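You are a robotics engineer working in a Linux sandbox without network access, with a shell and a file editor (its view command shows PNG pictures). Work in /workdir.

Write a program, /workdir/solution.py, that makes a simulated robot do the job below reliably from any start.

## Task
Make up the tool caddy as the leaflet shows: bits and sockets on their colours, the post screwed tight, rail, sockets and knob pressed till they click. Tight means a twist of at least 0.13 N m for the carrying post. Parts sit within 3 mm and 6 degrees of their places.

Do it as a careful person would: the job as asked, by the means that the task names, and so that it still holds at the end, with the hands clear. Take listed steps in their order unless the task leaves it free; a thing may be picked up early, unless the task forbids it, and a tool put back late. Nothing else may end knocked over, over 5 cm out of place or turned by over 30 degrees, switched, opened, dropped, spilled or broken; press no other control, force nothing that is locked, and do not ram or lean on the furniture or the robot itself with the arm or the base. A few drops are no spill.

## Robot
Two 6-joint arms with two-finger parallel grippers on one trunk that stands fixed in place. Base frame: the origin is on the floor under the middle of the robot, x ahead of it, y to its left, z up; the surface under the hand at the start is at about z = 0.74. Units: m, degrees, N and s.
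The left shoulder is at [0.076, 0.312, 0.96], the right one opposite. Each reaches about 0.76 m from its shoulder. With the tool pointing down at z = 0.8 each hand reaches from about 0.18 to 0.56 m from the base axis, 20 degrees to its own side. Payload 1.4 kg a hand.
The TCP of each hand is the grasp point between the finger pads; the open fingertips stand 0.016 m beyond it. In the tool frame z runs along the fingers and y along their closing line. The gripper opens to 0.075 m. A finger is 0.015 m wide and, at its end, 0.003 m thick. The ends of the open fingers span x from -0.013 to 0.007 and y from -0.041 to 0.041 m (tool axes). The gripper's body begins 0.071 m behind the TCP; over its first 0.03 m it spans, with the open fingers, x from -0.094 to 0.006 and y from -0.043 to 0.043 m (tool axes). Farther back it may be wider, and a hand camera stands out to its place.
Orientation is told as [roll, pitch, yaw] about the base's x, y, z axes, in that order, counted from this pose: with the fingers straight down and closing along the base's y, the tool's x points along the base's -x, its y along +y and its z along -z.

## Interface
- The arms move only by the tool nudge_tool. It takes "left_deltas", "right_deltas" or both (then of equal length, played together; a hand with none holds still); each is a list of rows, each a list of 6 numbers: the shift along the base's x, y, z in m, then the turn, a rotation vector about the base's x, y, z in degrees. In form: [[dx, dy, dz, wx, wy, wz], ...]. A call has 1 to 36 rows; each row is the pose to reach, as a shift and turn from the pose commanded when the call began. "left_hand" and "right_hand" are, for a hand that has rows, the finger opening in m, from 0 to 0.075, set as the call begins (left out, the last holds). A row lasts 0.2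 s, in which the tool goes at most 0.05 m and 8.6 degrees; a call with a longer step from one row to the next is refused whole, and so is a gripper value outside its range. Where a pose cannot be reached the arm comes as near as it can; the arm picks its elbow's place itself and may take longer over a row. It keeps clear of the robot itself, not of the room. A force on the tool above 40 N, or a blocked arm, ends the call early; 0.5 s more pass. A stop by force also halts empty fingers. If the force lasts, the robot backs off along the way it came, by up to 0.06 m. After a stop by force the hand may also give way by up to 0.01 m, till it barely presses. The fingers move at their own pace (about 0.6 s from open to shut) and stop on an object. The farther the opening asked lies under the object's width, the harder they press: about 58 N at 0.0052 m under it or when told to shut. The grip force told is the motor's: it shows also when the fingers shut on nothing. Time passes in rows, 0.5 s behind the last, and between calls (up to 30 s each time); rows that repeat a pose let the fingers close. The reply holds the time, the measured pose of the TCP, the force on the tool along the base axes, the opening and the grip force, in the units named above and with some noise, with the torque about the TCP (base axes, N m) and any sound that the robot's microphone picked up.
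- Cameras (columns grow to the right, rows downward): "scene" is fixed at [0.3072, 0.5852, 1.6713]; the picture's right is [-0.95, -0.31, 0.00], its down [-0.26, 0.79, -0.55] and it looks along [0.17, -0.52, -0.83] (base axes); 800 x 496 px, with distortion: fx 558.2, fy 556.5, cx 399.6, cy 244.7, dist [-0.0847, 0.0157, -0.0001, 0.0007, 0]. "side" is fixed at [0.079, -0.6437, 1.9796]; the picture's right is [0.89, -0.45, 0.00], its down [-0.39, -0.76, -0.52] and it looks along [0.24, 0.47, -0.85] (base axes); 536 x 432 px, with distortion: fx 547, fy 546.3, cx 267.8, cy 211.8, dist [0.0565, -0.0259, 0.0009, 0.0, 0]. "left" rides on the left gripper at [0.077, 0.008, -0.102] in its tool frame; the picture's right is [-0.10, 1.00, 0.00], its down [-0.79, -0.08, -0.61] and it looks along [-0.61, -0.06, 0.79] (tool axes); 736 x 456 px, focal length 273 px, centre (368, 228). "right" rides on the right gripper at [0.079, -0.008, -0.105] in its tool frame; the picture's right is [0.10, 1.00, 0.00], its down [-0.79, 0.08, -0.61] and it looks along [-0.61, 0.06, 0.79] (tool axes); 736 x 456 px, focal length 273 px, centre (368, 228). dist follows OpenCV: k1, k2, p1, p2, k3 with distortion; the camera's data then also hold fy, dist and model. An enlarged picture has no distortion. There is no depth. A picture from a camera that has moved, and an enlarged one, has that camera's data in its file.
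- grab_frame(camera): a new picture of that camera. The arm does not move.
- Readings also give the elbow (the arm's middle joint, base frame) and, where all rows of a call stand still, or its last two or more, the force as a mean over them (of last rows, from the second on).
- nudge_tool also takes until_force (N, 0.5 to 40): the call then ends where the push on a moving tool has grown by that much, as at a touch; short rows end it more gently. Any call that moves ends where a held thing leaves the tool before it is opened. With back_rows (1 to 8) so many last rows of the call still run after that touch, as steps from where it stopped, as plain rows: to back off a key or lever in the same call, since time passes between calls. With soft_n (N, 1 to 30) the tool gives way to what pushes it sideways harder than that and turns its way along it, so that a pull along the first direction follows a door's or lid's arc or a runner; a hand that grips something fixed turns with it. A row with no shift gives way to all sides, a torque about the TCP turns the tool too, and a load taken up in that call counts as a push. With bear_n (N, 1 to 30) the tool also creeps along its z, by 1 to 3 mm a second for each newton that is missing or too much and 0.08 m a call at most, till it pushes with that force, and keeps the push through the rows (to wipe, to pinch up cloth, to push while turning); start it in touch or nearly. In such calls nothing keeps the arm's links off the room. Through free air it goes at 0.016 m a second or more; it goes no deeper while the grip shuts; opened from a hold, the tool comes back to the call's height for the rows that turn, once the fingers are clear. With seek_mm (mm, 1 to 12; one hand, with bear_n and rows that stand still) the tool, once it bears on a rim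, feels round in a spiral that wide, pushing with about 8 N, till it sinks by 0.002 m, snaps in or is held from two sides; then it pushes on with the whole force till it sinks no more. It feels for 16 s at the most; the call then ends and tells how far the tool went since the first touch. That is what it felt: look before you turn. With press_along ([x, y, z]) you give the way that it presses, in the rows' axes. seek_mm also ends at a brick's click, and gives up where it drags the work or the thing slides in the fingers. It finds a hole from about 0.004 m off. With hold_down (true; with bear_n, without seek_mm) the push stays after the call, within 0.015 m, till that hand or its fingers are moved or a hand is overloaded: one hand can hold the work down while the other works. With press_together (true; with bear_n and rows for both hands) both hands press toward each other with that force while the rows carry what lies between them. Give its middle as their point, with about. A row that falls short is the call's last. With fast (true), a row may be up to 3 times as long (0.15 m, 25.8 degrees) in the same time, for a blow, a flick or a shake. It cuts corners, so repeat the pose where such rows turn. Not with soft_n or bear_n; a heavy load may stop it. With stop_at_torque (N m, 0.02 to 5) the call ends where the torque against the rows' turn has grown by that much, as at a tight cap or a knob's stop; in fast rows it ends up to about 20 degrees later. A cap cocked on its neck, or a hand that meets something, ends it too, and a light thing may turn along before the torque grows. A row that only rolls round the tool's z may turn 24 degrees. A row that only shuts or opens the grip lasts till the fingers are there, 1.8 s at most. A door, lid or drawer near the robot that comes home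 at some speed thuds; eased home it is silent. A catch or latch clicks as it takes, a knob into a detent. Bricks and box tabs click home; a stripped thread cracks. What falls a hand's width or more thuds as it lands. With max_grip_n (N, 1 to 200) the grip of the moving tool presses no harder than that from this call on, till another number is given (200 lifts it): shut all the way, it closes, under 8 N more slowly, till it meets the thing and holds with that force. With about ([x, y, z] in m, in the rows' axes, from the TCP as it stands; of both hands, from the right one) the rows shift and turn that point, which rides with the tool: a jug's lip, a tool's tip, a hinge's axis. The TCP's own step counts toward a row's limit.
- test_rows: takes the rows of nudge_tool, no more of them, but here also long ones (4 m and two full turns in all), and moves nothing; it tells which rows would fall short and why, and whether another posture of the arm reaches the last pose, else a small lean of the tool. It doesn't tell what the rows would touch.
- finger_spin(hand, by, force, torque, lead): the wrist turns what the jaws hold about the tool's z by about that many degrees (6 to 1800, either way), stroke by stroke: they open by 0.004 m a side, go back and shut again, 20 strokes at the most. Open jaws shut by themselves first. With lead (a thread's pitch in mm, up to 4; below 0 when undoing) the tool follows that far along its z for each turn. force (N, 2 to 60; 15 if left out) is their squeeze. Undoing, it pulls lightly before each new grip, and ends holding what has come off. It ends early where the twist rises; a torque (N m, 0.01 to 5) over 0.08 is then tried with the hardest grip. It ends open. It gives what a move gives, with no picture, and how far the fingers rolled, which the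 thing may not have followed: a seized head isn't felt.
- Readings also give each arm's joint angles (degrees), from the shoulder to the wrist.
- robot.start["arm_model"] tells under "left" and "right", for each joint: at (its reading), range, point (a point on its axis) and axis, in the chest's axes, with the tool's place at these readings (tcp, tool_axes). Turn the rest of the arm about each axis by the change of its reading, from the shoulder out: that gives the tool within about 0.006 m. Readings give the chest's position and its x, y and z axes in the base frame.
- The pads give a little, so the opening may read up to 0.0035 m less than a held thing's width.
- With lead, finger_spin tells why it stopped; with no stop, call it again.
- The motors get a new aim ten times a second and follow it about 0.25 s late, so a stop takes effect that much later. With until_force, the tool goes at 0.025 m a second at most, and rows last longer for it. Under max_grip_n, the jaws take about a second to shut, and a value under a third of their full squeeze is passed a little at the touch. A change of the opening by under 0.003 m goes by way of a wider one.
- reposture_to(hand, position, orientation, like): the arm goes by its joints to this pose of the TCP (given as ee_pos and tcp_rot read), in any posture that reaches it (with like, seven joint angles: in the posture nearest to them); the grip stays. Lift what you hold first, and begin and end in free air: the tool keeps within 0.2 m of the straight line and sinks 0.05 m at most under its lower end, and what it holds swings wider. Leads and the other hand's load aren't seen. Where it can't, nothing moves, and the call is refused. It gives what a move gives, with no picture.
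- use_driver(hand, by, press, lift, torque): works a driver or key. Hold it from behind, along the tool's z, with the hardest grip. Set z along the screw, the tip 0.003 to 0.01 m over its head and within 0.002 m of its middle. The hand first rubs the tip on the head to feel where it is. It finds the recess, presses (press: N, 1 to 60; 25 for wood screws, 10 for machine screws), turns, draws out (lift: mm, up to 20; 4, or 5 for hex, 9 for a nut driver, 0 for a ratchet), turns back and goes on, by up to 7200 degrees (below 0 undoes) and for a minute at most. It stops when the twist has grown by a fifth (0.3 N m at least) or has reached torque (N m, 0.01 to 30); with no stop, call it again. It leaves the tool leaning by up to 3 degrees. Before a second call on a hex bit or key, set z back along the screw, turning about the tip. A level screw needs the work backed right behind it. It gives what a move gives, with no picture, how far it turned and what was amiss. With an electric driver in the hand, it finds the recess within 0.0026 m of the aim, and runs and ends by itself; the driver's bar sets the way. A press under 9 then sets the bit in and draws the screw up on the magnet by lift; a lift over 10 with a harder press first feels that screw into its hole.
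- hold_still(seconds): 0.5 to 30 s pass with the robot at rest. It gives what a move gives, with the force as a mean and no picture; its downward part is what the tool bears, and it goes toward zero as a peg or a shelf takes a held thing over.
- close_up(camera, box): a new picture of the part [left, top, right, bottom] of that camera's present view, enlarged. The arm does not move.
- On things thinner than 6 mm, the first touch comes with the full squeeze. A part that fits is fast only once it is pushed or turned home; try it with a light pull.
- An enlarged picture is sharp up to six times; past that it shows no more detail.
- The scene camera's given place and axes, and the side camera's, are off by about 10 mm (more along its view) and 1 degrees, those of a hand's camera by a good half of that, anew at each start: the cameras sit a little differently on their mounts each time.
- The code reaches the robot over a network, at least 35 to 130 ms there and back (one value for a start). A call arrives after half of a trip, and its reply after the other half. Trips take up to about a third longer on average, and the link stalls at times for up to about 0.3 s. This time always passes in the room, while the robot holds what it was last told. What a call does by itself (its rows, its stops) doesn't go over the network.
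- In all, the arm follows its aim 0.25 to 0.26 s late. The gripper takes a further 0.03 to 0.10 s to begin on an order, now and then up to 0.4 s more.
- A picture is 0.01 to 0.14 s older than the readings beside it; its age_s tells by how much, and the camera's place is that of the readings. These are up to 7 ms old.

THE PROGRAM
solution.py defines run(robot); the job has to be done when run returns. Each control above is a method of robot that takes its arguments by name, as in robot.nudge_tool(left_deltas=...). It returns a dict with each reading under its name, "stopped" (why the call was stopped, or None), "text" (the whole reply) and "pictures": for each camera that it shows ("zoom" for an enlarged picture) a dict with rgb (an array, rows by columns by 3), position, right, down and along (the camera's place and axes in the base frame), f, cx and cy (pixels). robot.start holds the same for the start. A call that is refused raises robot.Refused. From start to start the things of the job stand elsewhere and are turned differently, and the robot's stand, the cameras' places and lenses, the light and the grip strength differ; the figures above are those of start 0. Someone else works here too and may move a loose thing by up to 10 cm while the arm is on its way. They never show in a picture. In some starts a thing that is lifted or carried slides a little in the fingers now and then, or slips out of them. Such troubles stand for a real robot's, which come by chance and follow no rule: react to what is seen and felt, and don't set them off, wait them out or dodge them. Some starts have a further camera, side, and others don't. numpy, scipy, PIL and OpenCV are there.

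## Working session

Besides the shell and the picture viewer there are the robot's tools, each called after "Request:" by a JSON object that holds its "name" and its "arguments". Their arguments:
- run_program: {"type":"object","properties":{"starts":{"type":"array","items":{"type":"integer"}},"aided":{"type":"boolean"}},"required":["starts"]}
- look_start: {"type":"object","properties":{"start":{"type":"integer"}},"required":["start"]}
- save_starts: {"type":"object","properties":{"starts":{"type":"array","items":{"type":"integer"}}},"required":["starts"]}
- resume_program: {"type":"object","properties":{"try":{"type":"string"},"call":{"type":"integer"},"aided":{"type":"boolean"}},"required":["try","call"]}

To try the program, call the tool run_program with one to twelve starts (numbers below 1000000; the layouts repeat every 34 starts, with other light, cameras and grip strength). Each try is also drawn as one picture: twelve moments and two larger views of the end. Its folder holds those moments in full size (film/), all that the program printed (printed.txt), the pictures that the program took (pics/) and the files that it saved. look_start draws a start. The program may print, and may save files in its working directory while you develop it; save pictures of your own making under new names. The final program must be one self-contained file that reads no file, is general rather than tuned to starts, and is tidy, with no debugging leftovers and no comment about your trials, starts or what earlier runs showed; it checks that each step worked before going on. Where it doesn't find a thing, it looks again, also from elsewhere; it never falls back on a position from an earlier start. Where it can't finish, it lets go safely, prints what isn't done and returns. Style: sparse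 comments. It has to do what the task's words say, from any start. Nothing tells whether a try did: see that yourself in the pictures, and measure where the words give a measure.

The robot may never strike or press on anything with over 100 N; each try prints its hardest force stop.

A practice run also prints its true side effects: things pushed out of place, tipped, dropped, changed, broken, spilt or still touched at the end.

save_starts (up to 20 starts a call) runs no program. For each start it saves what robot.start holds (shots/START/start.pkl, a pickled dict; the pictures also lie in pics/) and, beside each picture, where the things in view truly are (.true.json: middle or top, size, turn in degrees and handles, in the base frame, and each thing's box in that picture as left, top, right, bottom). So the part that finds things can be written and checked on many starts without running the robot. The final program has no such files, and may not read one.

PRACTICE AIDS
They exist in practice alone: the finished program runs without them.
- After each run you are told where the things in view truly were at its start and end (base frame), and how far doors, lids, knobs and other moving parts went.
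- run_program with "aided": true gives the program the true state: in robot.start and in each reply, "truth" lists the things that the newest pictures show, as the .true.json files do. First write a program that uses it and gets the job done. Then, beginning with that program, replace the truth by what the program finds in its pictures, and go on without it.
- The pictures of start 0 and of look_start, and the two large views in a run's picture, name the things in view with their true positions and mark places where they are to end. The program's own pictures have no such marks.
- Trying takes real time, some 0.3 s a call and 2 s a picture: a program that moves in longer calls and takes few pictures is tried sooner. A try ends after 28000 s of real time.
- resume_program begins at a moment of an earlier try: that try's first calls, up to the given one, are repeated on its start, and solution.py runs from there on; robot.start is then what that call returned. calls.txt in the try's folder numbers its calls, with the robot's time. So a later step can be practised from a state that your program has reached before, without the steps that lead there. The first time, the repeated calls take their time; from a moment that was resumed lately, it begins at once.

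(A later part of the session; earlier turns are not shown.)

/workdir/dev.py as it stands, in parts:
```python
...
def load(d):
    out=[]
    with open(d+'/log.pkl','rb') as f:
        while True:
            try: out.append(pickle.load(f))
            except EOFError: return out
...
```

```bash
cd /workdir && cat src/plan.py src/job.py
```

```text
import cv2
import numpy as np
from scipy.spatial import ConvexHull
from kin import *
from world import *

MARGINS = (2, 4, 8, 16, 32)
LEANS = (-15, 0, 8, 16, 23, 30, 36, 42, 47)
SKEWS = [(0, 0)] + [(s * skew, r * roll) for skew, roll in ((15, 0), (30, 0), (42, 0), (30, 12), (42, 12), (42, 22))
                    for s in (-1, 1) for r in ((-1, 1) if roll else (0,))]
NO = -1e3


def skin(solids, spacing):
    """Points all over convex solids, about so many mm apart."""
    found = []
    for points in solids:
        for a, b, c in points[ConvexHull(points).simplices]:
            n = int(max(np.linalg.norm(e) for e in (a - b, b - c, c - a)) / (spacing * MM)) + 1
            found += [(i * a + j * b + (n - i - j) * c) / n for i in range(n + 1) for j in range(n + 1 - i)]
    found = np.array(found)
    corners = np.concatenate(solids)
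    found = np.concatenate([corners, found])
    return found[np.unique((found / (spacing * MM)).round(), axis=0, return_index=True)[1]]


TIPS = [skin(finger.solids[:2], 3) for finger in FINGERS]
ROOTS = [skin(finger.solids[2:], 10) for finger in FINGERS]
BODY = np.concatenate([skin(PALM.solids, 18), skin(Shape(camera_solids()).solids, 12)])


def apart(pair, opening):
    return np.concatenate([points + (0, side * opening / 2, 0) for points, side in zip(pair, (1, -1))])


class Relief:
    """Heights over the table in mm, widened by several margins."""

    def __init__(self, things, widest=16):
        height = np.zeros((np.diff(AREA, axis=0)[0] / MM).astype(int), np.uint8)
        solids = [put(thing.pose, points) for thing in things for points in thing.shape.solids]
        for points in sorted(solids, key=lambda p: p[:, 2].max()):
            corners = cv2.convexHull(((points[:, 1::-1] - AREA[0, ::-1]) / MM * 8).astype(np.int32))
            cv2.fillConvexPoly(height, corners, int(np.clip((points[:, 2].max() - TABLE) / MM + 0.5, 0, 255)), shift=3)
        self.maps, done = {}, 0.8
        for margin in MARGINS[:MARGINS.index(widest) + 1]:
            size = 2 * int(round(margin - done)) + 1
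            self.maps[margin] = height = cv2.dilate(height, cv2.getStructuringElement(cv2.MORPH_ELLIPSE if margin < 32 else cv2.MORPH_RECT, (size, size)))
            done = margin

    def under(self, points, margin):
        height = self.maps[margin]
        i, j = (np.clip((points[..., k] - AREA[0, k]) / MM + 0.5, 0, height.shape[k] - 1).astype(np.int32) for k in (0, 1))
        return height[i, j]

    def gaps(self, poses, points, *margins):
        """For each margin and pose, how far (mm) the lowest of the points stays over the relief."""
        points = put(poses.astype(np.float32), points.astype(np.float32))
        height = (points[..., 2] - TABLE) / MM
        return [(height - self.under(points, margin)).min(-1) for margin in margins]


def rate(arm, poses, openings, relief):
    """How good each pose of the hand is, for reach and for clearance."""
    shape, poses, openings = poses.shape[:-2], poses.reshape(-1, 4, 4), np.broadcast_to(openings, poses.shape[:-2]).ravel()
    merit, k = np.full(len(poses), NO), np.flatnonzero(poses[:, 2, 2] < -0.6)
    room = np.minimum(arm.room(poses[k]), arm.room(raised(poses[k], 0.06)))
    k, room = k[room > 0.03], room[room > 0.03]
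    tilt = np.arccos(np.minimum(-poses[k, 2, 2], 1))
    merit[k] = -2.2 * tilt ** 2 - 4 * np.maximum(0.3 - room, 0) - 0.05 * abs(arm.joints(poses[k])[:, 5])
    for opening in np.unique(openings[k]):
        j = k[openings[k] == opening]
        tight, fair, wide = (gap > 0.8 for gap in relief.gaps(poses[j], apart(TIPS, opening), 2, 4, 8))
        merit[j] += np.where(tight, -1.2 * ~fair - 0.4 * ~wide, NO)
        j = j[tight]
        near, far = relief.gaps(poses[j], np.concatenate([apart(ROOTS, opening), BODY]), 8, 16)
        merit[j] += np.where(near > 4, -0.8 * (far < 12), NO)
    return np.maximum(merit, NO).reshape(shape)


class Holds:
    """The ways to hold a thing: poses of the hand in the thing's frame, each in several turns about its z."""

    def __init__(self, thing):
        ways = [(lean, 0) for lean in LEANS]
        if not thing.upright and not thing.turns:
            ways += [(lean, back) for lean in (40, 46, 52, 90, 128, 134, 140, 180) for back in (3, 7, 11, 13.5, 16)]
        poses, widths, costs = [], [], []
        for x, y, z, heading, width in thing.grips:
            for lean, back in ways:
                centre = np.array([x, y, thing.shape.middle[2] / MM + 2 if back and thing.name != 'post' else z - 20 * (back > 0)])
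                poses.append(frame(aim(np.radians(heading), np.radians(lean)), centre * MM) @ frame(None, (0, 0, -back * MM)))
                widths.append(width * MM)
                costs.append(abs(x - thing.grips[0][0]) / 40 * (thing.seat is not None) + back / 8 + 0.3 * (z != thing.grips[0][2]))
        self.poses, self.widths, self.costs = np.array(poses), np.array(widths), np.array(costs)
        self.spins = frame(rot(2, np.arange(thing.turns or 36) * 2 * np.pi / (thing.turns or 36)))

    def at(self, pose):
        return pose @ self.spins @ self.poses[:, None]

    def rate(self, arms, pose, play, relief):
        """Merits by arm, hold and turn, with the fingers this much wider than the thing."""
        return np.array([rate(arm, self.at(pose), self.widths[:, None] + play, relief) for arm in arms])


def footprint(thing):
    return skin(thing.shape.solids, 8)


def resting_places(world, thing, arms, relief, towards, keep_off=None):
    """Free, level places to put a thing down, handy for one arm or both."""
    xy = cells(0.02).reshape(-1, 2)
    reach = np.array([np.hypot(xy[:, 0] - 0.06, xy[:, 1] - ARM_Y[arm.hand]) for arm in arms])
    good = (xy[:, 0] > 0.235) & (abs(xy[:, 1]) < 0.5) & (reach.min(0) < 0.5) & world.table[::5, ::5].ravel() | False
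    xy, reach = xy[good], reach[:, good]
    places = np.c_[xy, world.floor(np.c_[xy, np.full(len(xy), TABLE)])]
    unhandy = np.maximum(abs(reach - 0.38) - 0.05, 0) * 10
    detour = np.linalg.norm(xy - towards[:2], axis=1) + np.linalg.norm(xy - thing.middle[:2], axis=1)
    crowding = 0.01 * np.minimum(cv2.blur(relief.maps[16], (90, 90))[::20, ::20].ravel()[good], 30)
    points, found = footprint(thing), []
    rests = list(thing.rests(not thing.upright and not thing.turns))[:2]
    for rest in np.concatenate([r[::max(len(r) * max(thing.turns, 1) // 12, 1)] for r in rests]):
        poses = frame(None, places - put(rest, thing.shape.middle) * (1, 1, 0)) @ rest
        spots = put(poses, points)
        free = (relief.under(spots, 16) == ((places[:, 2:] - TABLE) / MM).round()).all(1) & (places[:, 2] < TABLE + 0.01)
        free &= spots[..., 0].min(1) > 0.2
        if keep_off is not None:
            free &= (keep_off.under(spots, 16) == 0).all(1)
        for cost in (*unhandy, unhandy.max(0)):
            cost = np.where(free, cost + detour + crowding, np.inf)
            for _ in range(1 if thing.turns or len(rests) > 1 else 3):
                if np.isfinite(cost.min()):
                    found.append(poses[cost.argmin()])
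                    cost[np.linalg.norm(xy - xy[cost.argmin()], axis=1) < 0.08] = np.inf
    return found


class Step:
    """One arm takes a thing with the hand at `grasp` and sets it at `target`, holding it as `hold`."""

    def __init__(self, merit, arm, grasp, opening, hold, width, target, final):
        self.merit, self.arm, self.grasp, self.opening = merit, arm, grasp, opening
        self.hold, self.width, self.target, self.final = hold, width, target, final


def pick_options(thing, holds, arms, relief, bare, rough):
    """By arm and hold: the best merit, the hand's pose and its opening. A rough pick turns a bar as the fingers shut."""
    poses, openings, costs = [holds.at(thing.pose)], [holds.widths + 0.016], [0]
    for skew, roll in np.radians(SKEWS[1:]) if rough else [(0, 0)]:
        turned = poses[0].copy()
        turned[..., :3, :3] = rot(2, skew) @ turned[..., :3, :3] @ rot(0, roll)
        opening = holds.widths + (0.008 if not rough else 0.018 + 0.05 * abs(skew))
        turned[..., 2, 3] += abs(np.sin(roll)) * 0.022
        poses.append(turned), openings.append(np.minimum(opening, 0.075)), costs.append(0.3 + 3 * abs(skew) + 5 * abs(roll))
    poses, openings = np.stack(poses, 1), np.stack(openings, 1)
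    merit = np.array([rate(arm, poses, openings[..., None], relief) for arm in arms]) - np.array(costs)[:, None]
    if rough:
        k = np.nonzero(merit.max(0) > NO / 2)
        held = poses[k] @ inv(holds.poses[k[0]])
        held = np.array([flat(*pose[:2, 3], thing.pose[2, 3], yaw_of(pose)) for pose in held]).reshape(-1, 4, 4)
        merit[(slice(None), *k)] -= 4 * (bare.gaps(held, footprint(thing), 4)[0] < -3) * (k[1] > 0)
    merit = merit.reshape(len(arms), len(poses), -1)
    best, index = merit.argmax(-1), np.arange(len(poses))
    return merit.max(-1), poses.reshape(len(poses), -1, 4, 4)[index, best], openings[index, best // len(holds.spins)]


def plan_step(world, thing, arms, keep_off=None):
    """The first step on the best way to bring a part to its seat, or with keep_off just out of the way."""
    relief, bare = Relief(world.known()), Relief(world.known(thing))
    holds, seat = Holds(thing), world.base.pose @ thing.seat
    starts = [pick_options(thing, holds, arms, relief, bare, False)]
    ends = holds.rate(arms, seat, 0.005, bare) - holds.costs[:, None] if keep_off is None else None
    if thing is world.post and keep_off is None:
        ends = np.where(holds.poses[:, None, 2, 2] < -0.9999, ends + spinning(arms, holds.at(seat)), NO)

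    def step(merit, start, place, pose, final):
        total = start[0] + place.max(-1)
        a, h = np.unravel_index(total.argmax(), total.shape)
        target = pose @ holds.spins[place[a, h].argmax()]
        return Step(merit + total[a, h], arms[a], start[1][a, h], start[2][a, h], holds.poses[h], holds.widths[h], target, final)

    steps = [step(0, starts[0], ends, seat, True)] if keep_off is None else []
    if not steps or steps[0].merit < -3.5:
        if thing.turns and starts[0][0].max() < -2.5:
            starts.append(pick_options(thing, holds, arms, relief, bare, True))
        places = resting_places(world, thing, arms, bare, seat[:3, 3], keep_off)
        merits = np.array([holds.rate(arms, pose, 0.016, bare) - holds.costs[:, None] for pose in places])
        worth = np.zeros(len(places))
        if keep_off is None and places:
            best = merits.max(-1)
            worth = (best + ends.max(-1)).max((1, 2))
            for _ in range(2):
                onward = (best + worth[:, None, None]).max(0) - 2.5
                worth = np.maximum(worth, (best + onward).max((1, 2)))
        steps += [step(w - 2.5, start, merit, pose, False) for start in starts for w, merit, pose in zip(worth, merits, places)]
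    best = max(steps, key=lambda s: s.merit, default=None)
    return best if best and best.merit > NO / 2 else None


def spinning(arms, poses):
    """No merit where the wrist could not turn a quarter both ways from the pose."""
    room = np.array([np.min([arm.room(poses @ frame(rot(2, a))) for a in np.radians((-50, -25, 0, 25, 50))], 0) for arm in arms])
    return np.where(room > 0.03, -4 * np.maximum(0.3 - room, 0), NO)


def plan_drag(world, arms):
    """Where to draw the base so that all its seats are in easy reach: (step, parts in the way)."""
    base = world.base
    shifts = np.array([(x, y, 0) for x in np.arange(-0.22, 0.06, 0.01) for y in np.arange(-0.12, 0.125, 0.01)]).round(3)
    poses = frame(None, shifts) @ base.pose

    def reach(points):
        return np.array([np.hypot(points[..., 0] - 0.06, points[..., 1] - ARM_Y[arm.hand]) for arm in arms])

    stud = reach(put(poses, world.post.seat[None, :3, 3])[:, 0]).min(0)
    cost = 6 * np.linalg.norm(shifts, axis=1) + 100 * np.maximum(stud - 0.462, 0) + 2 * shifts.any(1)
    for part in world.parts:
        far = reach(put(poses, part.seat[None, :3, 3])[:, 0])
        if part in world.bits and part.pose is not None:
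            far = np.maximum(far, reach(part.middle)[:, None])
        cost += 60 * np.maximum(far.min(0) - 0.56, 0) ** 2 / 0.1
    rim = skin([np.array([(x, y, z) for x in (-0.125, 0.125) for y in (-0.098, 0.098) for z in (0, MM)])], 8)
    cost += 100 * (put(poses, rim)[..., 0].min(1) < 0.215)
    fixed, whole = Relief(world.known(base, *world.parts)), Relief(world.known(base))
    holds, options = Holds(base), []
    first = holds.rate(arms, base.pose, 0.012, Relief(world.known())).max(-1)
    loose = [part for part in world.known() if part in world.parts and not part.fitted]
    for k in np.argsort(cost)[:150]:
        if not shifts[k].any():
            options.append((cost[k], k, []))
            continue
        swept = put(between(base.pose, poses[k], 12), rim)
        if fixed.under(swept, 2).any():
            continue
        cost[k] += 3 * fixed.under(swept, 8).any(1).mean()
        local = [put(inv(base.pose), put(part.pose, footprint(part)))[:, :2] for part in loose] if not options else local
        way = put(inv(base.pose), poses[k, :3, 3])[:2] * np.linspace(0, 1, 12)[:, None, None]
        near = [(abs(p - way) - (0.125, 0.098)).max(-1).min(1) for p in local]
        blocking = [part for part, gap in zip(loose, near) if gap.min() < min(0.012, gap[0] - 0.002)]
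        options.append((cost[k] + 1.5 * len(blocking), k, blocking))
    for _, k, blocking in sorted(options, key=lambda o: o[0])[:10]:
        if not shifts[k].any():
            return None, []
        total = first + np.array([np.where(arm.room(holds.at(poses[k])[:, 0]) > 0.05, 0, NO) for arm in arms])
        total -= 8 * abs(np.cross(put(base.pose, holds.poses[:, :3, 3]) - base.pose[:3, 3], shifts[k])[:, 2]) / np.linalg.norm(shifts[k])
        a, h = np.unravel_index(total.argmax(), total.shape)
        if total[a, h] > NO / 2:
            return Step(total[a, h], arms[a], base.pose @ holds.poses[h], holds.widths[h] + 0.012, holds.poses[h], holds.widths[h],
                        poses[k], False), blocking
    return None, []
import numpy as np
from kin import *
from arm import *
from calib import *
from plan import *

WIDE = (108, 0, 628, 322)
SURVEY = [(25, 0.27, 0.97, 12), (-20, 0.27, 0.97, 14), (-55, 0.32, 0.97, 14), (-45, 0.45, 0.97, 22), (-12, 0.43, 0.97, 22), (20, 0.43, 0.97, 22)]
PARK = (35, 0.25, 0.96, 0)
HAND = np.concatenate([apart(TIPS, 0.02)[::6], apart(TIPS, 0.06)[::6], apart(ROOTS, 0.05), BODY])


def station(arm, bearing, reach, z, lean):
    bearing = np.radians(bearing) * np.sign(ARM_Y[arm.hand])
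    return frame(aim(bearing, np.radians(lean)), (0.06 + reach * np.cos(bearing), ARM_Y[arm.hand] + reach * np.sin(bearing), z))


class Job:
    def __init__(self, robot):
        self.robot, self.world = robot, World()
        self.arms = [Arm(robot, hand) for hand in ARM_Y]
        self.views, self.out = [], None
        for arm in self.arms:
            arm.errors = SAG.copy()

    def look(self, arm, points=None, margin=20):
        """A picture from the hand, enlarged round the points if any are given."""
        box = WIDE
        if points is not None:
            seen = put(inv(arm.camera(arm.q)), points)
            uv = seen[:, :2] / np.maximum(seen[:, 2:], 0.03) * arm.lens[0] + arm.lens[1]
            size = 2 * arm.lens[1]
            lo, hi = np.clip(uv.min(0) - margin, 0, size), np.clip(uv.max(0) + margin, 0, size)
            half = size / 2 * np.clip(((hi - lo) / size).max(), 0.25, 1)
            middle = np.clip((lo + hi) / 2, half, size - half)
            box = (*(middle - half), *(middle + half))
        for _ in range(3):
            before = arm.camera(arm.q)
            view = View(self.robot.close_up(camera=arm.hand, box=[int(round(v)) for v in box])['pictures']['zoom'], arm)
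            if np.linalg.norm(small(inv(before) @ view.pose) * (1, 1, 1, 0.2, 0.2, 0.2)) < 0.0008:
                break
            print('   still moving')
            arm.play(arm.order[None])
        return view

    def survey(self):
        base, sightings, best = self.world.base, [], 0
        for arm in self.arms:
            arm.follow([arm.joints(station(arm, *PARK))], 2, 0)
        for arm in self.arms:
            for place in SURVEY:
                arm.follow([arm.joints(station(arm, *place))], 2)
                self.views.append(self.look(arm))
            for view in self.views[-len(SURVEY):]:
                merit, pose = guess_base(view, base)
                if merit > 0.4:
                    sightings += sight_base(view, base, pose, [3, 3, 8, 3.5, 3.5, 1.5])
                if merit > best and not arm is self.arms[1] or merit > best + 0.1:
                    best, base.pose = merit, flat(*pose[:2, 3], TABLE, yaw_of(pose))
            base.pose = calibrate(self.arms, sightings, base.pose)
            for q in telling_postures(arm, base.pose, 6):
                arm.follow([q], 2)
                view = self.look(arm, put(base.pose, base.shape.corners()))
                self.views.append(view)
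                merit, pose = guess_base(view, base)
                if merit > 0.4:
                    sightings += sight_base(view, base, pose, [3, 3, 8, 3.5, 3.5, 1.5])
            arm.follow([arm.joints(station(arm, *PARK))], 2)
        for spread in ([2, 2, 2, 0.5, 0.5, 0.5], [1, 1, 1, 0.25, 0.25, 0.25], None):
            base.pose = calibrate(self.arms, sightings, base.pose)
            for view in self.views:
                view.place()
            if spread:
                sightings = sum((sight_base(view, base, base.pose, spread) for view in self.views), [])
        print('sightings', [sum(v.arm is a for v, _ in sightings) for a in self.arms])

    def take_stock(self):
        world = self.world
        world.map_table(self.views)
        world.find_bits(self.views)
        for part in (world.holder, world.rail, world.driver, world.level, world.knob, *world.sockets, world.post):
            sure, pose = world.find(part, self.views)
            part.pose = pose if sure > 0.2 else None
            print(part.name[:4], round(sure, 2), end=' ')

    def travel(self, arm, goal, opening=None, load=None):
        """Go up, over and down to a pose, no higher than the way needs. Load is a part and its hold."""
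        if self.out is not None and self.out is not arm:
            self.park()
        self.out, points, here = arm, HAND, arm.true(arm.order)
        if load:
            points = np.concatenate([points, put(inv(load[1]), footprint(load[0]))])
        relief = Relief(self.world.known(*(load or ())[:1]), 32)
        for z in np.arange(min(here[2, 3], goal[2, 3]), 0.99, 0.015):
            ends = [raised(pose, max(z - pose[2, 3], 0)) for pose in (here, goal)]
            if relief.gaps(arm.true(np.linspace(*arm.joints(np.array(ends)), 25)), points, 32)[0].min() > 28:
                break
        if ends[0][2, 3] > here[2, 3] + 0.003:
            arm.line(ends[0])
        arm.follow([arm.joints(ends[1])], 1.0 if load else 1.8, opening, 1)
        if ends[1][2, 3] > goal[2, 3] + 0.003:
            arm.line(goal, 0.7, rest=1)

    def park(self):
        arm = self.out
        if arm is not None:
            self.travel(arm, station(arm, *PARK), 0.0)
            self.out = None

    def sight_caddy(self, view, about, held=()):
        """The base's pose as the hand sees it from where it now is."""
        world = self.world
        found = fit([view], world.base.shape, world.base.pose, [3, 3, 1.2, 0.3, 0.3, 1], world.bodies(world.base, *held[:1]) + [held[1:]] * bool(held),
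                    about, 200)
        print('   base %.2f %d' % (found.support, found.count), (small(inv(world.base.pose) @ found.pose) * np.repeat([1e3, 57.3], 3)).round(1))
        if found.support < 0.55:
            return None
        world.move_base(flat(*found.pose[:2, 3], TABLE, yaw_of(found.pose)))
        return found.pose

    def pick(self, part, step):
        arm, world = step.arm, self.world
        self.travel(arm, raised(step.grasp, 0.05), step.opening)
        view = self.look(arm, put(part.pose, part.shape.corners()), 40)
        was = part.pose
        if part is world.base:
            self.sight_caddy(view, step.hold[:3, 3])
        else:
            sure, pose = world.examine(part, was, [view], 3, 0.4)
            print('   pick %.2f' % sure, (small(inv(was) @ pose) * np.repeat([1e3, 57.3], 3)).round(1))
            part.pose = pose
        grasp = flat(*part.pose[:3, 3], yaw_of(part.pose @ inv(was))) @ frame(None, -was[:3, 3]) @ step.grasp
        arm.settle(raised(grasp, 0.012), near=0.001, tries=2)
        arm.settle(grasp, 0.3, 0.001, 3)
        before = arm.pose
        arm.grip(0)
        held = inv(part.pose) @ arm.pose
        print('   grip %.1f of %.1f' % (arm.opening * 1e3, step.width * 1e3), (small(inv(step.hold) @ held) * np.repeat([1e3, 57.3], 3)).round(1))

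    def in_hand(self, part, step, view):
        arm, world = step.arm, self.world
        pose = view.tool @ inv(step.hold)
        found = fit([view], part.shape, pose, [2, 0.6, 1.2, 0.4, 1.5, 0.5 * (part.turns > 0)], world.bodies(part), step.hold[:3, 3])
        print('   held %.2f %d' % (found.support, found.count), (small(inv(pose) @ found.pose) * np.repeat([1e3, 57.3], 3)).round(1))
        return inv(found.pose) @ view.tool

    def let_go(self, arm, width, play):
        arm.play(arm.q[None])
        arm.grip(width + play)
        arm.line(raised(arm.pose, 0.045), 0.6)

    def set_down(self, part, step):
        arm = step.arm
        self.travel(arm, raised(step.target @ step.hold, 0.025), load=(part, step.hold))
        hold = self.in_hand(part, step, self.look(arm))
        arm.settle(raised(step.target @ hold, 0.004), near=0.002, tries=1)
        arm.line(raised(arm.true(arm.order), -0.007), 0.15)
        print('   down', ((arm.pose @ inv(hold))[:3, 3] - step.target[:3, 3]) * 1e3)
        part.pose = step.target
        self.let_go(arm, step.width, 0.016)

    def drag_base(self, step):
        arm, base = step.arm, self.world.base
        self.pick(base, step)
        hold = inv(base.pose) @ arm.pose
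        arm.line(step.target @ hold, 0.3)
        for _ in range(2):
            arm.line(frame(None, (step.target @ hold - arm.pose)[:3, 3]) @ arm.true(arm.order), 0.2)
        moved = arm.pose @ inv(hold)
        self.world.move_base(flat(*moved[:2, 3], TABLE, yaw_of(moved)))
        self.let_go(arm, step.width, 0.012)
        arm.line(raised(arm.pose, 0.05))
        self.sight_caddy(self.look(arm), np.zeros(3))

    def line_up(self, part, step, depth):
        """Bring a held part over its seat and measure both; gives the hand's pose with the part seated, and the hold."""
        arm, world = step.arm, self.world
        spin = inv(world.base.pose @ part.seat) @ step.target
        self.travel(arm, raised(step.target @ step.hold, depth + 0.014), load=(part, step.hold))
        view = self.look(arm)
        hold = self.in_hand(part, step, view)
        base = self.sight_caddy(view, part.seat[:3, 3], (part, part.shape, view.tool @ inv(hold)))
        seat = base @ part.seat
        carrier = world.rail if part in world.sockets else world.holder if part in world.bits else world.post if part is world.knob else None
        if carrier:
            pose = base @ inv(world.base.pose) @ carrier.pose
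            found = fit([view], carrier.shape, pose, [1, 1, 0.5, 0.05, 0.05, 0.4 * carrier.turns],
                        world.bodies(carrier, part, world.base) + [(part.shape, view.tool @ inv(hold))], put(inv(carrier.seat), part.seat[:3, 3]))
            print('   carrier %.2f %d' % (found.support, found.count), (small(inv(base @ carrier.seat) @ found.pose) * np.repeat([1e3, 57.3], 3)).round(1))
            seat = found.pose @ inv(carrier.seat) @ part.seat
        return seat @ spin @ hold, hold
```

```bash
cd /workdir && cat dev.py off.py ck.py exp.py tr.py t7.py mont.py truth.py; ls runs/014_start0 runs/014_start0/film | head -80
```

```text
import sys, pickle, time, numpy as np, cv2
sys.path.insert(0,'/workdir/src')
from kin import *
np.set_printoptions(precision=4,suppress=True,linewidth=170)
class Rec:
    """wraps the robot; logs every call to log.pkl"""
    def __init__(s,robot):
        s._r=robot; s.start=robot.start; s.Refused=robot.Refused; s.n=0; s._f=open('log.pkl','wb'); s._put('start',{},robot.start)
    def _put(s,name,kw,r):
        d={k:v for k,v in r.items() if k!='pictures'}
        d['pictures']={c:{k:v for k,v in p.items() if k!='rgb'} for c,p in r.get('pictures',{}).items()}
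        pickle.dump((s.n,name,kw,d),s._f); s._f.flush()
    def __getattr__(s,name):
        def call(**kw):
            r=getattr(s._r,name)(**kw); s.n+=1; s._put(name,kw,r); return r
        return call
def load(d):
    out=[]
    with open(d+'/log.pkl','rb') as f:
        while True:
            try: out.append(pickle.load(f))
            except EOFError: return out
def cam(p): return frame(np.array([p['right'],p['down'],p['along']]).T,p['position'])
def last(k=1):
    import glob; return sorted(glob.glob('/workdir/runs/*'))[-k]
import json, glob
def pic(path):
    p=json.load(open(path[:-4]+'.json')); p['rgb']=cv2.imread(path)[:,:,::-1].copy(); return p
def proj(p,C,P):
    Q=put(inv(C),P); return Q[...,:2]/Q[...,2:]*p['f']+[p['cx'],p['cy']]
def ortho(p,C,T,x0,x1,y0,y1,res,z=0,grid=None):
    xs=np.arange(x0,x1,res); ys=np.arange(y1,y0,-res); X,Y=np.meshgrid(xs,ys)
    uv=proj(p,C,put(T,np.stack([X,Y,X*0+z],-1))).astype(np.float32)
    im=cv2.remap(p['rgb'],uv[...,0]-.5,uv[...,1]-.5,cv2.INTER_CUBIC)[:,:,::-1].copy()
    if grid: im=gridded(im,x0,x1,y0,y1,res,grid)
    return im
def gridded(im,x0,x1,y0,y1,res,grid):
    o=im.copy()
    for x in np.arange(np.ceil(x0/grid)*grid,x1,grid):
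        c=int(round((x-x0)/res)); cv2.line(o,(c,0),(c,im.shape[0]),(255,255,255),1); cv2.putText(im,'%d'%round(x*1000),(c+2,12),0,0.4,(0,255,255),1)
    for y in np.arange(np.ceil(y0/grid)*grid,y1,grid):
        c=int(round((y1-y)/res)); cv2.line(o,(0,c),(im.shape[1],c),(255,255,255),1); cv2.putText(im,'%d'%round(y*1000),(2,c-2),0,0.4,(0,255,255),1)
    return cv2.addWeighted(im,0.82,o,0.18,0)

def loadp(d):
    """log entries with the picture's path attached"""
    L=load(d); fs=[f for f in sorted(glob.glob(d+'/pics/*.png')) if '/000_' not in f]; fs.sort(key=lambda f:int(f.split('/')[-1].split('_')[0])); k=0
    for n,name,kw,r in L[1:]:
        if name in('close_up','grab_frame'): r['path']=fs[k]; k+=1
    return L
def plane_view(p,O,ex,ey,x0,x1,y0,y1,res,grid=0.01):
    ex=np.array(ex,float);ey=np.array(ey,float)
    return ortho(p,p['C'],frame(np.array([ex,ey,np.cross(ex,ey)]).T,O),x0,x1,y0,y1,res,0,grid)
def side_view(p,O,x0,x1,y0,y1,res,grid=0.01):
    d=p['C'][:3,3]-O; ex=np.array([-d[1],d[0],0])/np.hypot(d[0],d[1]); return plane_view(p,O,ex,[0,0,1],x0,x1,y0,y1,res,grid)
def tri(obs):
    A=0;b=0
    for p,u,v in obs:
        d=p['C'][:3,:3]@[(u-p['cx'])/p['f'],(v-p['cy'])/p['f'],1]; d/=np.linalg.norm(d); M=np.eye(3)-np.outer(d,d); A=A+M; b=b+M@p['C'][:3,3]
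    X=np.linalg.solve(A,b); return X,[ (proj(p,p['C'],X)-[u,v]).round(1) for p,u,v in obs]
def overlay(view,shape,pose,others=(),im=None,col=(0,255,0)):
    import vision
    im=view.rgb[:,:,::-1].copy() if im is None else im
    for u,v in vision.outline(view,shape,pose,others,500)[1]: cv2.circle(im,(int((u-.5)*8),int((v-.5)*8)),4,col,-1,cv2.LINE_AA,3)
    return im
def crop(view,im,shape,pose,size=(480,300),pad=1.25):
    uv=view.project(put(pose,shape.corners())); lo=np.maximum(uv.min(0),0);hi=np.minimum(uv.max(0),view.size); c=(lo+hi)/2; s=max(((hi-lo)/size).max()*pad,.3)
    return cv2.warpAffine(im,np.array([[1/s,0,size[0]/2-c[0]/s],[0,1/s,size[1]/2-c[1]/s]]),size,flags=cv2.INTER_CUBIC)
def desc(T): return '%.4f %.4f %.4f | %.1f %.1f %.1f'%(*T[:3,3],*Rot.from_matrix(T[:3,:3]).as_euler('xyz',degrees=True))
from dev import *
from vision import *
from parts import *
from arm import *
from calib import *
from truth import truth
import time
d=np.radians
class Fake: pass
def getrun(dr,upto=10**9):
    L=loadp(dr); r=Fake(); r.start=L[0][3]; A={h:Arm(r,h) for h in ARM_Y}; V=[]
    for a in A.values(): a.errors=SAG.copy()
    for n,name,kw,rep in L[1:]:
        if n>upto: break
        if 'path' in rep and kw['camera'] in A:
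            a=A[kw['camera']]; p=pic(rep['path']); p.update(list(rep['pictures'].values())[0]); v=View(p,a); v.rgb=v.image; v.n=n; V.append(v)
        elif 'left_opening' in rep:
            for a in A.values(): a.note(rep)
    return A,V
def tpose(t,dy=0): return flat(*t['centre'][:2],t['foot_top_z'][0],d(t['yaw']+dy))
def getcal(s):
    A,V=getrun(f'runs/010_start{s}'); E,B=pickle.load(open('/workdir/cal10.pkl','rb'))[s]
    for h,a in A.items(): a.errors=E[h]
    for v in V: v.place()
    return A,V,B
def mosa(V,z,x0=.15,x1=1.0,y0=-.75,y1=.7,res=.002):
    X,Y=np.meshgrid(np.arange(x1,x0,-res),np.arange(y1,y0,-res),indexing='ij'); P=np.stack([X,Y,X*0+z],-1); acc=0;W=0
    for v in V:
        uv=v.project(P); dd=np.linalg.norm(P-v.eye,axis=-1); w=v.sees(uv)*((v.eye[2]-z)/dd**2)**6
        acc=acc+w[...,None]*v.sample(uv); W=W+w
    return (acc/(W[...,None]+1e-9)).astype(np.uint8)[:,:,::-1].copy()
from dev import *
from job import *
def save(J,tag=''):
    n=J.robot.n+getattr(J,'n0',0)
    S=dict(n=n,table=J.world.table,things=[(t.pose,t.fitted,t.seat) for t in J.world.things],out=J.arms.index(J.out) if J.out else None,
           arms=[{k:v for k,v in a.__dict__.items() if k not in('robot','reply')} for a in J.arms],extra=getattr(J,'extra',None))
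    pickle.dump(S,open(f'ck_{n}.pkl','wb')); print('== ck',n,tag,'t=%.0f'%max(a.reply['clock'] for a in J.arms))
def restore(robot,path,cls=None):
    S=pickle.load(open(path,'rb')); cls=cls or Job; st=robot.start
    robot.start=pickle.load(open('/workdir/shots/0/start.pkl','rb')); J=cls(robot); robot.start=st
    J.n0=S['n']; J.world.table=S['table']; J.extra=S['extra']
    for t,(p,f,s) in zip(J.world.things,S['things']): t.pose,t.fitted=p,f
    for a,x in zip(J.arms,S['arms']): a.__dict__.update(x)
    J.out=None if S['out'] is None else J.arms[S['out']]
    return J
def sh(T): return (small(T)*np.repeat([1e3,57.3],3)).round(1)
def snd(r): return [l for l in r['text'].split('\n') if not l.startswith(('clock','left','right','chest'))]
from ck import *
DEPTH={'level':7,'driver':12,'post':12,'knob':10,'rail':8,'socket':9,'holder':7,'bit':17}
def rep(tag,arm,goal,r):
    e=arm.pose[:3,3]-goal[:3,3]; print('   %s'%tag,(e*1e3).round(1),np.degrees(turn_of(arm.pose[:3,:3]@goal[:3,:3].T)).round(1),'F',arm.force,r['stopped'] or '',*snd(r))
def seat(J,part,st):
    arm=st.arm; kind=part.name.split()[-1]; depth=DEPTH[kind]*MM; W=J.world
    goal,hold=J.line_up(part,st,depth)
    rep('above',arm,goal,arm.settle(raised(goal,depth+.003),.3))
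    rep('down',arm,goal,arm.line(raised(arm.true(arm.order),-(depth+.006) if kind!='post' else -.012),.08))
    for F in {'post':(4,),'knob':(8,16,24),'rail':(8,16,24),'socket':(8,16,24)}.get(kind,(4,)):
        r=arm.press(raised(goal,arm.pose[2,3]-goal[2,3]),F); rep('press%d'%F,arm,goal,r)
        if 'click' in r['text']: break
    if kind=='post':
        save(J,'post on stud')
        for k in range(3):
            r=J.robot.finger_spin(hand=arm.hand,by=1440,lead=1.25,torque=.2); arm.note(r); arm.order=arm.q; rep('spin',arm,goal,r)
            if arm.pose[2,3]-goal[2,3]<.002 or r['stopped']: break
    arm.press(arm.pose,0,2)
    part.pose=W.base.pose@part.seat; part.fitted=True
    J.let_go(arm,st.width,.008)
    v=J.look(arm); B=J.sight_caddy(v,part.seat[:3,3])
    if B is not None:
        f=fit([v],part.shape,B@part.seat,[1.5,1.5,2,.5,.5,1*(part.turns>0)],W.bodies(part,W.base)); print('   seated %.2f'%f.support,sh(inv(B@part.seat)@f.pose))
def do(J,parts):
    for part in parts:
        for k in range(3):
            st=plan_step(J.world,part,J.arms); print(part.name,st.arm.hand,'%.1f'%st.merit,st.final,'lean %.0f'%np.degrees(np.arccos(min(1,-st.hold[2,2]))))
            J.pick(part,st)
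            if st.final: seat(J,part,st); save(J,part.name); break
            J.set_down(part,st); save(J,'staged')
from dev import *
dr=sys.argv[1]; a,b=int(sys.argv[2]),int(sys.argv[3]); h=None
for n,name,kw,r in load('runs/'+dr):
    if not a<=n<=b: continue
    if name in('close_up','grab_frame'): print(n,name,kw); continue
    h=kw.get('hand') or ('left' if 'left_deltas' in kw else 'right' if 'right_deltas' in kw else h or 'left')
    rows=kw.get(h+'_deltas',[[0]*6]); o={k:v for k,v in kw.items() if 'deltas' not in k}
    print(n,h[0],len(rows),(np.array(rows[-1][:3])*1e3).round(1),o,'t%.1f'%r['clock'],(np.array(r[h+'_ee_pos'])*1e3).round(1),np.array(r[h+'_tcp_rot']),'F',r[h+'_wrist_force'],'op %.1f'%(r[h+'_opening']*1e3),r['stopped'] or '',*[l for l in r['text'].split('\n') if not l.startswith(('clock','left','right','chest'))])
# planner dry run over all layouts from the truth
from off import *
from plan import *
from t6 import TN
import pickle
A,V=getrun('runs/010_start1',0); arms=list(A.values())
def build(s):
    W=World(); T=truth(s); rng=np.random.default_rng(s); W.table=np.ones(cells(.004).shape[:2],bool)
    W.base.pose=tpose(T['caddy base'])
    for t in W.parts:
        n=TN.get(t.name,t.name.replace(' ',' ringed '))
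        if n in T: t.pose=tpose(T[n],90*(t.name=='driver'))
    c=np.mean([b.pose[:3,3] for b in W.bits if b.pose is not None],0); W.block.pose=flat(c[0],c[1],.744,np.pi/2)
    W.trays[0].pose=flat(c[0]+.063,c[1]-.01,.74,0); W.trays[1].pose=flat(c[0]+.063,c[1]-.568,.74,0)
    W.post.pose=flat(c[0]+.135,c[1]-.535,.744,0)
    W.leaflet.pose=flat(max([.73]+[put(t.pose,t.shape.corners())[:,0].max()+.01 for t in W.known() if abs(t.middle[1]-c[1]+.29)<.21]),c[1]-.29,.74,0)
    for t in W.parts:
        while t.pose is None:
            p=np.r_[rng.uniform(.33,.72),rng.uniform(-.55,0),0]; R=Relief(W.known()); p[2]=W.floor(p[None])[0]
            if p[2]<.75 and np.hypot(p[0]-.06,p[1]+.3)<.66 and (R.under(p+footprint(t),8)==round((p[2]-.74)*1e3)).all(): t.pose=frame(None,p)
    return W
def lean(T): return np.degrees(np.arccos(min(1,-T[2,2])))
def say(st): return '%s%.1f/%d%s'%(st.arm.hand[0],st.merit,lean(st.grasp),'' if st.final else '>')
if __name__=='__main__':
  for s in map(int,sys.argv[1:]):
    t0=time.time(); W=build(s); st,bl=plan_drag(W,arms); o='%d base %.2f %.2f %d'%(s,*W.base.pose[:2,3],np.degrees(yaw_of(W.base.pose)))
    if st:
        o+=' -> %.2f %.2f %s %s'%(*st.target[:2,3],say(st),[b.name for b in bl])
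        for b in bl:
            off=Relief([type('T',(),dict(pose=p,shape=W.base.shape)) for p in between(W.base.pose,st.target,4)])
            s2=plan_step(W,b,arms,off); o+=' '+(say(s2) if s2 else 'NONE')
            if s2: b.pose=s2.target
        W.move_base(st.target)
    o+=' |'
    for t in W.parts:
        o+=' '+t.name[:3]+':'
        if t is W.post and '-v' in sys.argv: pass
        for k in range(4):
            st=plan_step(W,t,arms)
            if st is None: o+='NONE'; break
            o+=say(st); t.pose=st.target
            if st.final: break
        t.pose=W.base.pose@t.seat; t.fitted=True
    print(o,'%.0fs'%(time.time()-t0),flush=True)
import cv2, numpy as np, sys
def mont(files, cols, out, scale=1.0):
    ims=[cv2.imread(f) if isinstance(f,str) else f for f in files]
    h=max(i.shape[0] for i in ims); w=max(i.shape[1] for i in ims)
    rows=(len(ims)+cols-1)//cols
    M=np.zeros((rows*h,cols*w,3),np.uint8)
    for k,i in enumerate(ims):
        M[k//cols*h:k//cols*h+i.shape[0],k%cols*w:k%cols*w+i.shape[1]]=i
    if scale!=1: M=cv2.resize(M,None,fx=scale,fy=scale,interpolation=cv2.INTER_AREA)
    cv2.imwrite(out,M)
if __name__=='__main__':
    mont(sys.argv[4:],int(sys.argv[2]),sys.argv[1],float(sys.argv[3]))
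import json, glob, pickle
def truth(s):
    T={}
    for f in glob.glob(f'/workdir/shots/{s}/pics/*.true.json'):
        for t in json.load(open(f))['things']: T[t['name']]=t
    return T
def start(s): return pickle.load(open(f'/workdir/shots/{s}/start.pkl','rb'))
runs/014_start0:
calls.txt
ck_104.pkl
ck_128.pkl
ck_159.pkl
ck_178.pkl
ck_210.pkl
ck_236.pkl
ck_260.pkl
ck_271.pkl
ck_77.pkl
film
film.png
log.pkl
pics
printed.txt
solution.py

runs/014_start0/film:
00_0s.png
01_19s.png
02_37s.png
03_55s.png
04_73s.png
05_121s.png
06_142s.png
07_168s.png
08_199s.png
09_237s.png
10_278s.png
11_371s.png
```

```bash
cd /workdir && cat runs/014_start0/printed.txt; python3 - <<'E'
from dev import *
L=load('runs/014_start0')
for n,name,kw,r in L:
    if name=='finger_spin': print(n,kw,r['text'])
E
python3 tr.py 014_start0 104 130
```

```text
   still moving
   still moving
   still moving
   still moving
   still moving
   still moving
   still moving
   still moving
   still moving
   still moving
   still moving
   still moving
   still moving
   still moving
   still moving
sightings [10, 10]
hold 0.6 rail 0.63 driv 0.68 leve 0.76 knob 0.69 red  0.81 oran 0.64 yell 0.72 gree 0.86 blue 0.8 purp 0.69 post 0.72 == ck 77 stock t=78
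   still moving
   still moving
   still moving
   base 0.96 258 [-0.1  0.1  1.1 -0.1 -0.2 -0. ]
   grip 30.7 of 31.0 [ 0.1  0.1 -1.1 -0.2  0.1 -0.2]
   still moving
   still moving
   base 0.96 288 [-0.6  1.4  1.4 -0.  -0.2  0.3]
== ck 104 drag t=128
level left -10.0 False lean 42
   still moving
   still moving
   still moving
   pick 0.86 [ 1.7 -2.3 -2.4 -0.2 -0.6  1.1]
   grip 15.2 of 16.0 [-4.2 -0.9 -3.7 31.7  3.4 22.5]
   held 0.79 137 [ 2.  -1.   1.  -0.4 -3.   0. ]
   down [14.8876  7.9556 14.5801]
== ck 128 staged t=153
level left -0.8 True lean 8
   pick 0.15 [-2.8 -0.8  0.7 -0.1 -0.1 -0. ]
   grip 15.0 of 16.0 [ 0.1  0.2 -0.1 -0.1  0.1 -0.1]
   held 0.37 71 [ 0.4 -1.   0.7 -0.2  0.5  0.1]
   base 0.87 210 [ 0.4 -0.3  0.4 -0.  -0.3 -0. ]
   above [-0.4  0.1  8.9] [-0.   0.2  0.1] F [-2.1  0.2 -0.4] 
   down [ 0.8 -0.6  5.6] [-0.2 -0.1  0. ] F [ 0.  -1.1  3.9] 
   press4 [-0.3 -2.1  5.4] [-0.3 -0.2 -0.2] F [ 0.5 -1.2  6.5] 
   still moving
   still moving
   still moving
   base 0.89 244 [-0.2  0.4  0.4 -0.1 -0.3  0.1]
   seated 0.60 [-2.4  0.4  3.2  0.1 -0.2 -0.1]
== ck 159 level t=184
driver right -3.8 False lean 0
   pick 0.50 [-0.5  0.5  0.3 -0.  -0.   0.3]
   grip 34.1 of 35.0 [-0.2  0.2  0.   0.   0.1  0. ]
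   held 0.70 160 [-0.4 -0.4 -2.8 -0.1  0.1  0.2]
   down [0.7698 2.7943 2.0846]
== ck 178 staged t=209
driver left -0.9 True lean 8
   pick 0.49 [ 0.7 -1.4  0.8  0.  -0.1  0.2]
   grip 34.3 of 35.0 [-0.3  0.3 -0.6 -0.1 -0.1  0. ]
   held 0.76 146 [-2.1 -1.2  0.9 -0.1  0.2 -0.1]
   base 0.93 232 [-0.8 -0.1  0.5 -0.1 -0.2 -0. ]
   above [-0.3  0.4 13.8] [-0.1  0.1 -0.2] F [ 3.8 -1.3 -1.5] 
   down [0.2 0.  6.8] [-0.3 -0.3 -0. ] F [-0.4 -0.1  1. ] 
   press4 [-2.1  0.2  1. ] [ 0.2  0.5 -0.1] F [ 3.7 -1.1  0.1] 
   still moving
   still moving
   still moving
   base 0.94 230 [-0.1  0.3  0.6 -0.1 -0.2  0.1]
   seated 0.77 [-0.1 -1.7  0.7  0.   0.1  0. ]
== ck 210 driver t=241
post right -5.8 False lean 23
   pick 0.61 [-1.1  1.5  0.3 -0.   0.   0. ]
   grip 20.7 of 22.6 [ 1.   0.2  2.1  0.2 -0.3  0. ]
   still moving
   still moving
   still moving
   held 0.86 167 [-0.2 -0.9  2.1 -0.2  0.7  0. ]
   down [-0.5082 -1.5364  0.6513]
== ck 236 staged t=271
post left -2.5 True lean 0
   still moving
   pick 0.53 [-3.6 -1.   0.1  0.   0.  -0. ]
   grip 20.6 of 22.6 [  0.2   0.3   0.9   0.1  -0.1 109.9]
   held 0.89 131 [ 0.5 -1.3  0.3 -0.1  0.3 -0. ]
   base 0.96 281 [-1.  -0.1  0.7 -0.1 -0.1  0. ]
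   above [-0.6 -0.  14.4] [-0.   0.3 -0.2] F [ 0.3  1.2 -1.2] 
   down [ 0.7 -0.3 10.4] [-0.3 -0.1 -0.1] F [-0.1 -1.1  2.8] 
   press4 [ 0.  -0.8 10. ] [-0.4 -0.3 -0.1] F [ 2.9 -2.7  5.9] 
== ck 260 post on stud t=297
   spin [-2.2 -0.2 -8.1] [ -0.7   0.5 -52. ] F [ 0.  -0.1 -0.3]  fingers rolled: 55.0 strokes: 3
   still moving
   still moving
   still moving
   base 0.93 287 [ 0.8  0.5  0.7 -0.2 -0.2 -0.1]
   seated 0.80 [ 0.2 -0.7  3.3  0.1 -0.1 -0. ]
== ck 271 post t=366
261 {'hand': 'left', 'by': 1440, 'lead': 1.25, 'torque': 0.2} clock: 359.5
left_ee_pos: [0.4452, 0.055, 0.8221]
left_tcp_rot: [-1.6, -4.9, -146.4]
left_wrist_force: [0.0, -0.1, -0.3]
left_mean force: [-0.34, -0.01, -0.32]
left_wrist_torque: [-0.07, -0.03, -0.04]
left_opening: 0.0749
left_grasp_force: 0.1
left_joint angles: [36.1, 47.0, 0.0, 74.0, 62.2, 86.0, -110.4]
left_elbow: [0.2319, 0.175, 1.1423]
right_ee_pos: [0.2653, -0.4392, 0.9582]
right_tcp_rot: [1.1, 1.3, -33.4]
right_wrist_force: [1.2, -0.2, -0.5]
right_mean force: [0.43, -0.24, -0.03]
right_wrist_torque: [0.01, 0.04, -0.02]
right_opening: 0.0
right_grasp_force: 44.3
right_joint angles: [-34.6, 5.8, 0.0, 103.7, 71.9, 88.9, -1.2]
right_elbow: [0.0997, -0.3259, 1.2246]
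chest position: [0.0001, 0.0, 0.96]
chest axes: [[1.0, 0.0, 0.0], [0.0, 1.0, 0.0], [0.0, 0.0, 1.0]]
fingers rolled: 55.0
strokes: 3
104 close_up {'camera': 'left', 'box': [108, 0, 628, 322]}
105 l 13 [348.3 248.7 -56.8] {'fast': True, 'left_hand': 0.06017993877991494} t132.0 [702.7 343.7 811. ] [-12.9 -38.8  35.5] F [0.7, 0.1, 1.4] op 59.8 
106 close_up {'camera': 'left', 'box': [248, 22, 536, 200]}
107 l 1 [0. 0. 0.] {} t132.9 [702.6 343.6 810.8] [-12.9 -38.8  35.5] F [-0.1, -0.4, 0.0] op 59.8 
108 close_up {'camera': 'left', 'box': [248, 22, 536, 200]}
109 l 1 [0. 0. 0.] {} t133.8 [702.6 343.6 810.8] [-12.9 -38.8  35.5] F [0.3, -0.1, 0.7] op 59.8 
110 close_up {'camera': 'left', 'box': [248, 22, 536, 200]}
111 l 1 [0. 0. 0.] {} t134.7 [702.6 343.7 810.7] [-12.9 -38.8  35.5] F [0.3, 0.2, 0.7] op 59.8 
112 l 4 [  3.1   0.5 -40.4] {} t136.1 [707.6 344.1 769.9] [-12.9 -38.8  36.4] F [3.7, -0.5, 0.1] op 59.8 
113 l 1 [ 1.   0.4 -3.2] {} t136.9 [709.6 346.4 766.6] [-13.1 -38.9  37.4] F [5.5, 0.3, -0.2] op 59.8 
114 l 1 [-0.6 -1.4 -0.6] {} t137.7 [709.5 344.3 766. ] [-12.6 -38.6  36.9] F [1.1, 0.6, -0.3] op 59.8 
115 l 2 [-0.4  1.  -8.2] {} t138.7 [708.9 344.4 757.1] [-12.7 -38.6  36.9] F [-1.5, 0.3, 0.9] op 59.8 
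116 l 1 [-0.   0.2 -2.6] {} t139.4 [708.8 346.7 753.4] [-13.  -38.8  37. ] F [-8.6, 0.0, 1.3] op 59.8 
117 l 1 [ 0.  -1.7  0.4] {} t140.2 [709.5 343.3 755.1] [-13.  -38.9  36.9] F [4.6, 0.7, -0.7] op 59.8 
118 l 1 [-0.6  1.  -1. ] {} t141.0 [709.3 344.9 754.9] [-12.9 -38.7  36.9] F [5.7, -0.3, 0.2] op 60.1 
119 l 1 [0. 0. 0.] {'left_hand': 0.0} t142.2 [709.6 344.7 754.7] [-12.8 -38.6  36.7] F [-1.1, -0.2, 0.3] op 15.2 
120 l 3 [ 0.1  0.1 60. ] {} t143.4 [708.  342.9 811.8] [-12.5 -38.2  36.4] F [6.8, -0.3, -0.6] op 15.1 
121 l 11 [-287.6  124.2   -0.8] {} t146.2 [412.9 464.9 802.7] [ -1.6 -37.9  30.2] F [-1.1, -1.6, -1.0] op 15.1 
122 l 4 [ -0.3  -0.1 -35.6] {} t147.6 [419.5 469.  775.8] [ -1.8 -39.2  30.3] F [0.6, -0.6, -1.0] op 15.1 
123 close_up {'camera': 'left', 'box': [108, 0, 628, 322]}
124 l 3 [ -1.7   0.  -20.5] {} t148.9 [427.3 473.6 764. ] [ -1.5 -39.   30. ] F [-2.7, -1.7, 3.2] op 15.1 
125 l 3 [-0.1 -0.  -7. ] {} t150.1 [432.9 476.2 762.4] [ -1.5 -40.2  30. ] F [-0.8, -0.7, 5.4] op 15.1 
126 l 1 [14.2  7.8 15.6] {} t150.9 [434.7 475.2 763.3] [ -1.5 -40.5  29.8] F [-1.0, -1.1, -1.0] op 15.1 
127 l 1 [0. 0. 0.] {'left_hand': 0.032} t151.8 [434.1 476.3 763.1] [ -1.5 -40.5  29.9] F [-0.1, -0.2, -0.2] op 31.9 
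128 l 3 [ 1.6  0.2 45.8] {} t153.0 [432.7 475.6 804.3] [ -1.6 -40.1  30.1] F [0.3, -1.0, -2.2] op 31.9 
129 l 1 [ 0.1  0.  11.1] {} t154.0 [433.3 474.6 816.6] [ -1.5 -40.2  30. ] F [0.8, 0.2, -1.6] op 31.9 
130 l 5 [1.  0.9 6.7] {'fast': True, 'left_hand': 0.032} t155.6 [434.6 475.5 827.1] [-2.1 -5.1 30.4] F [-0.6, -1.7, -0.2] op 31.9 
```

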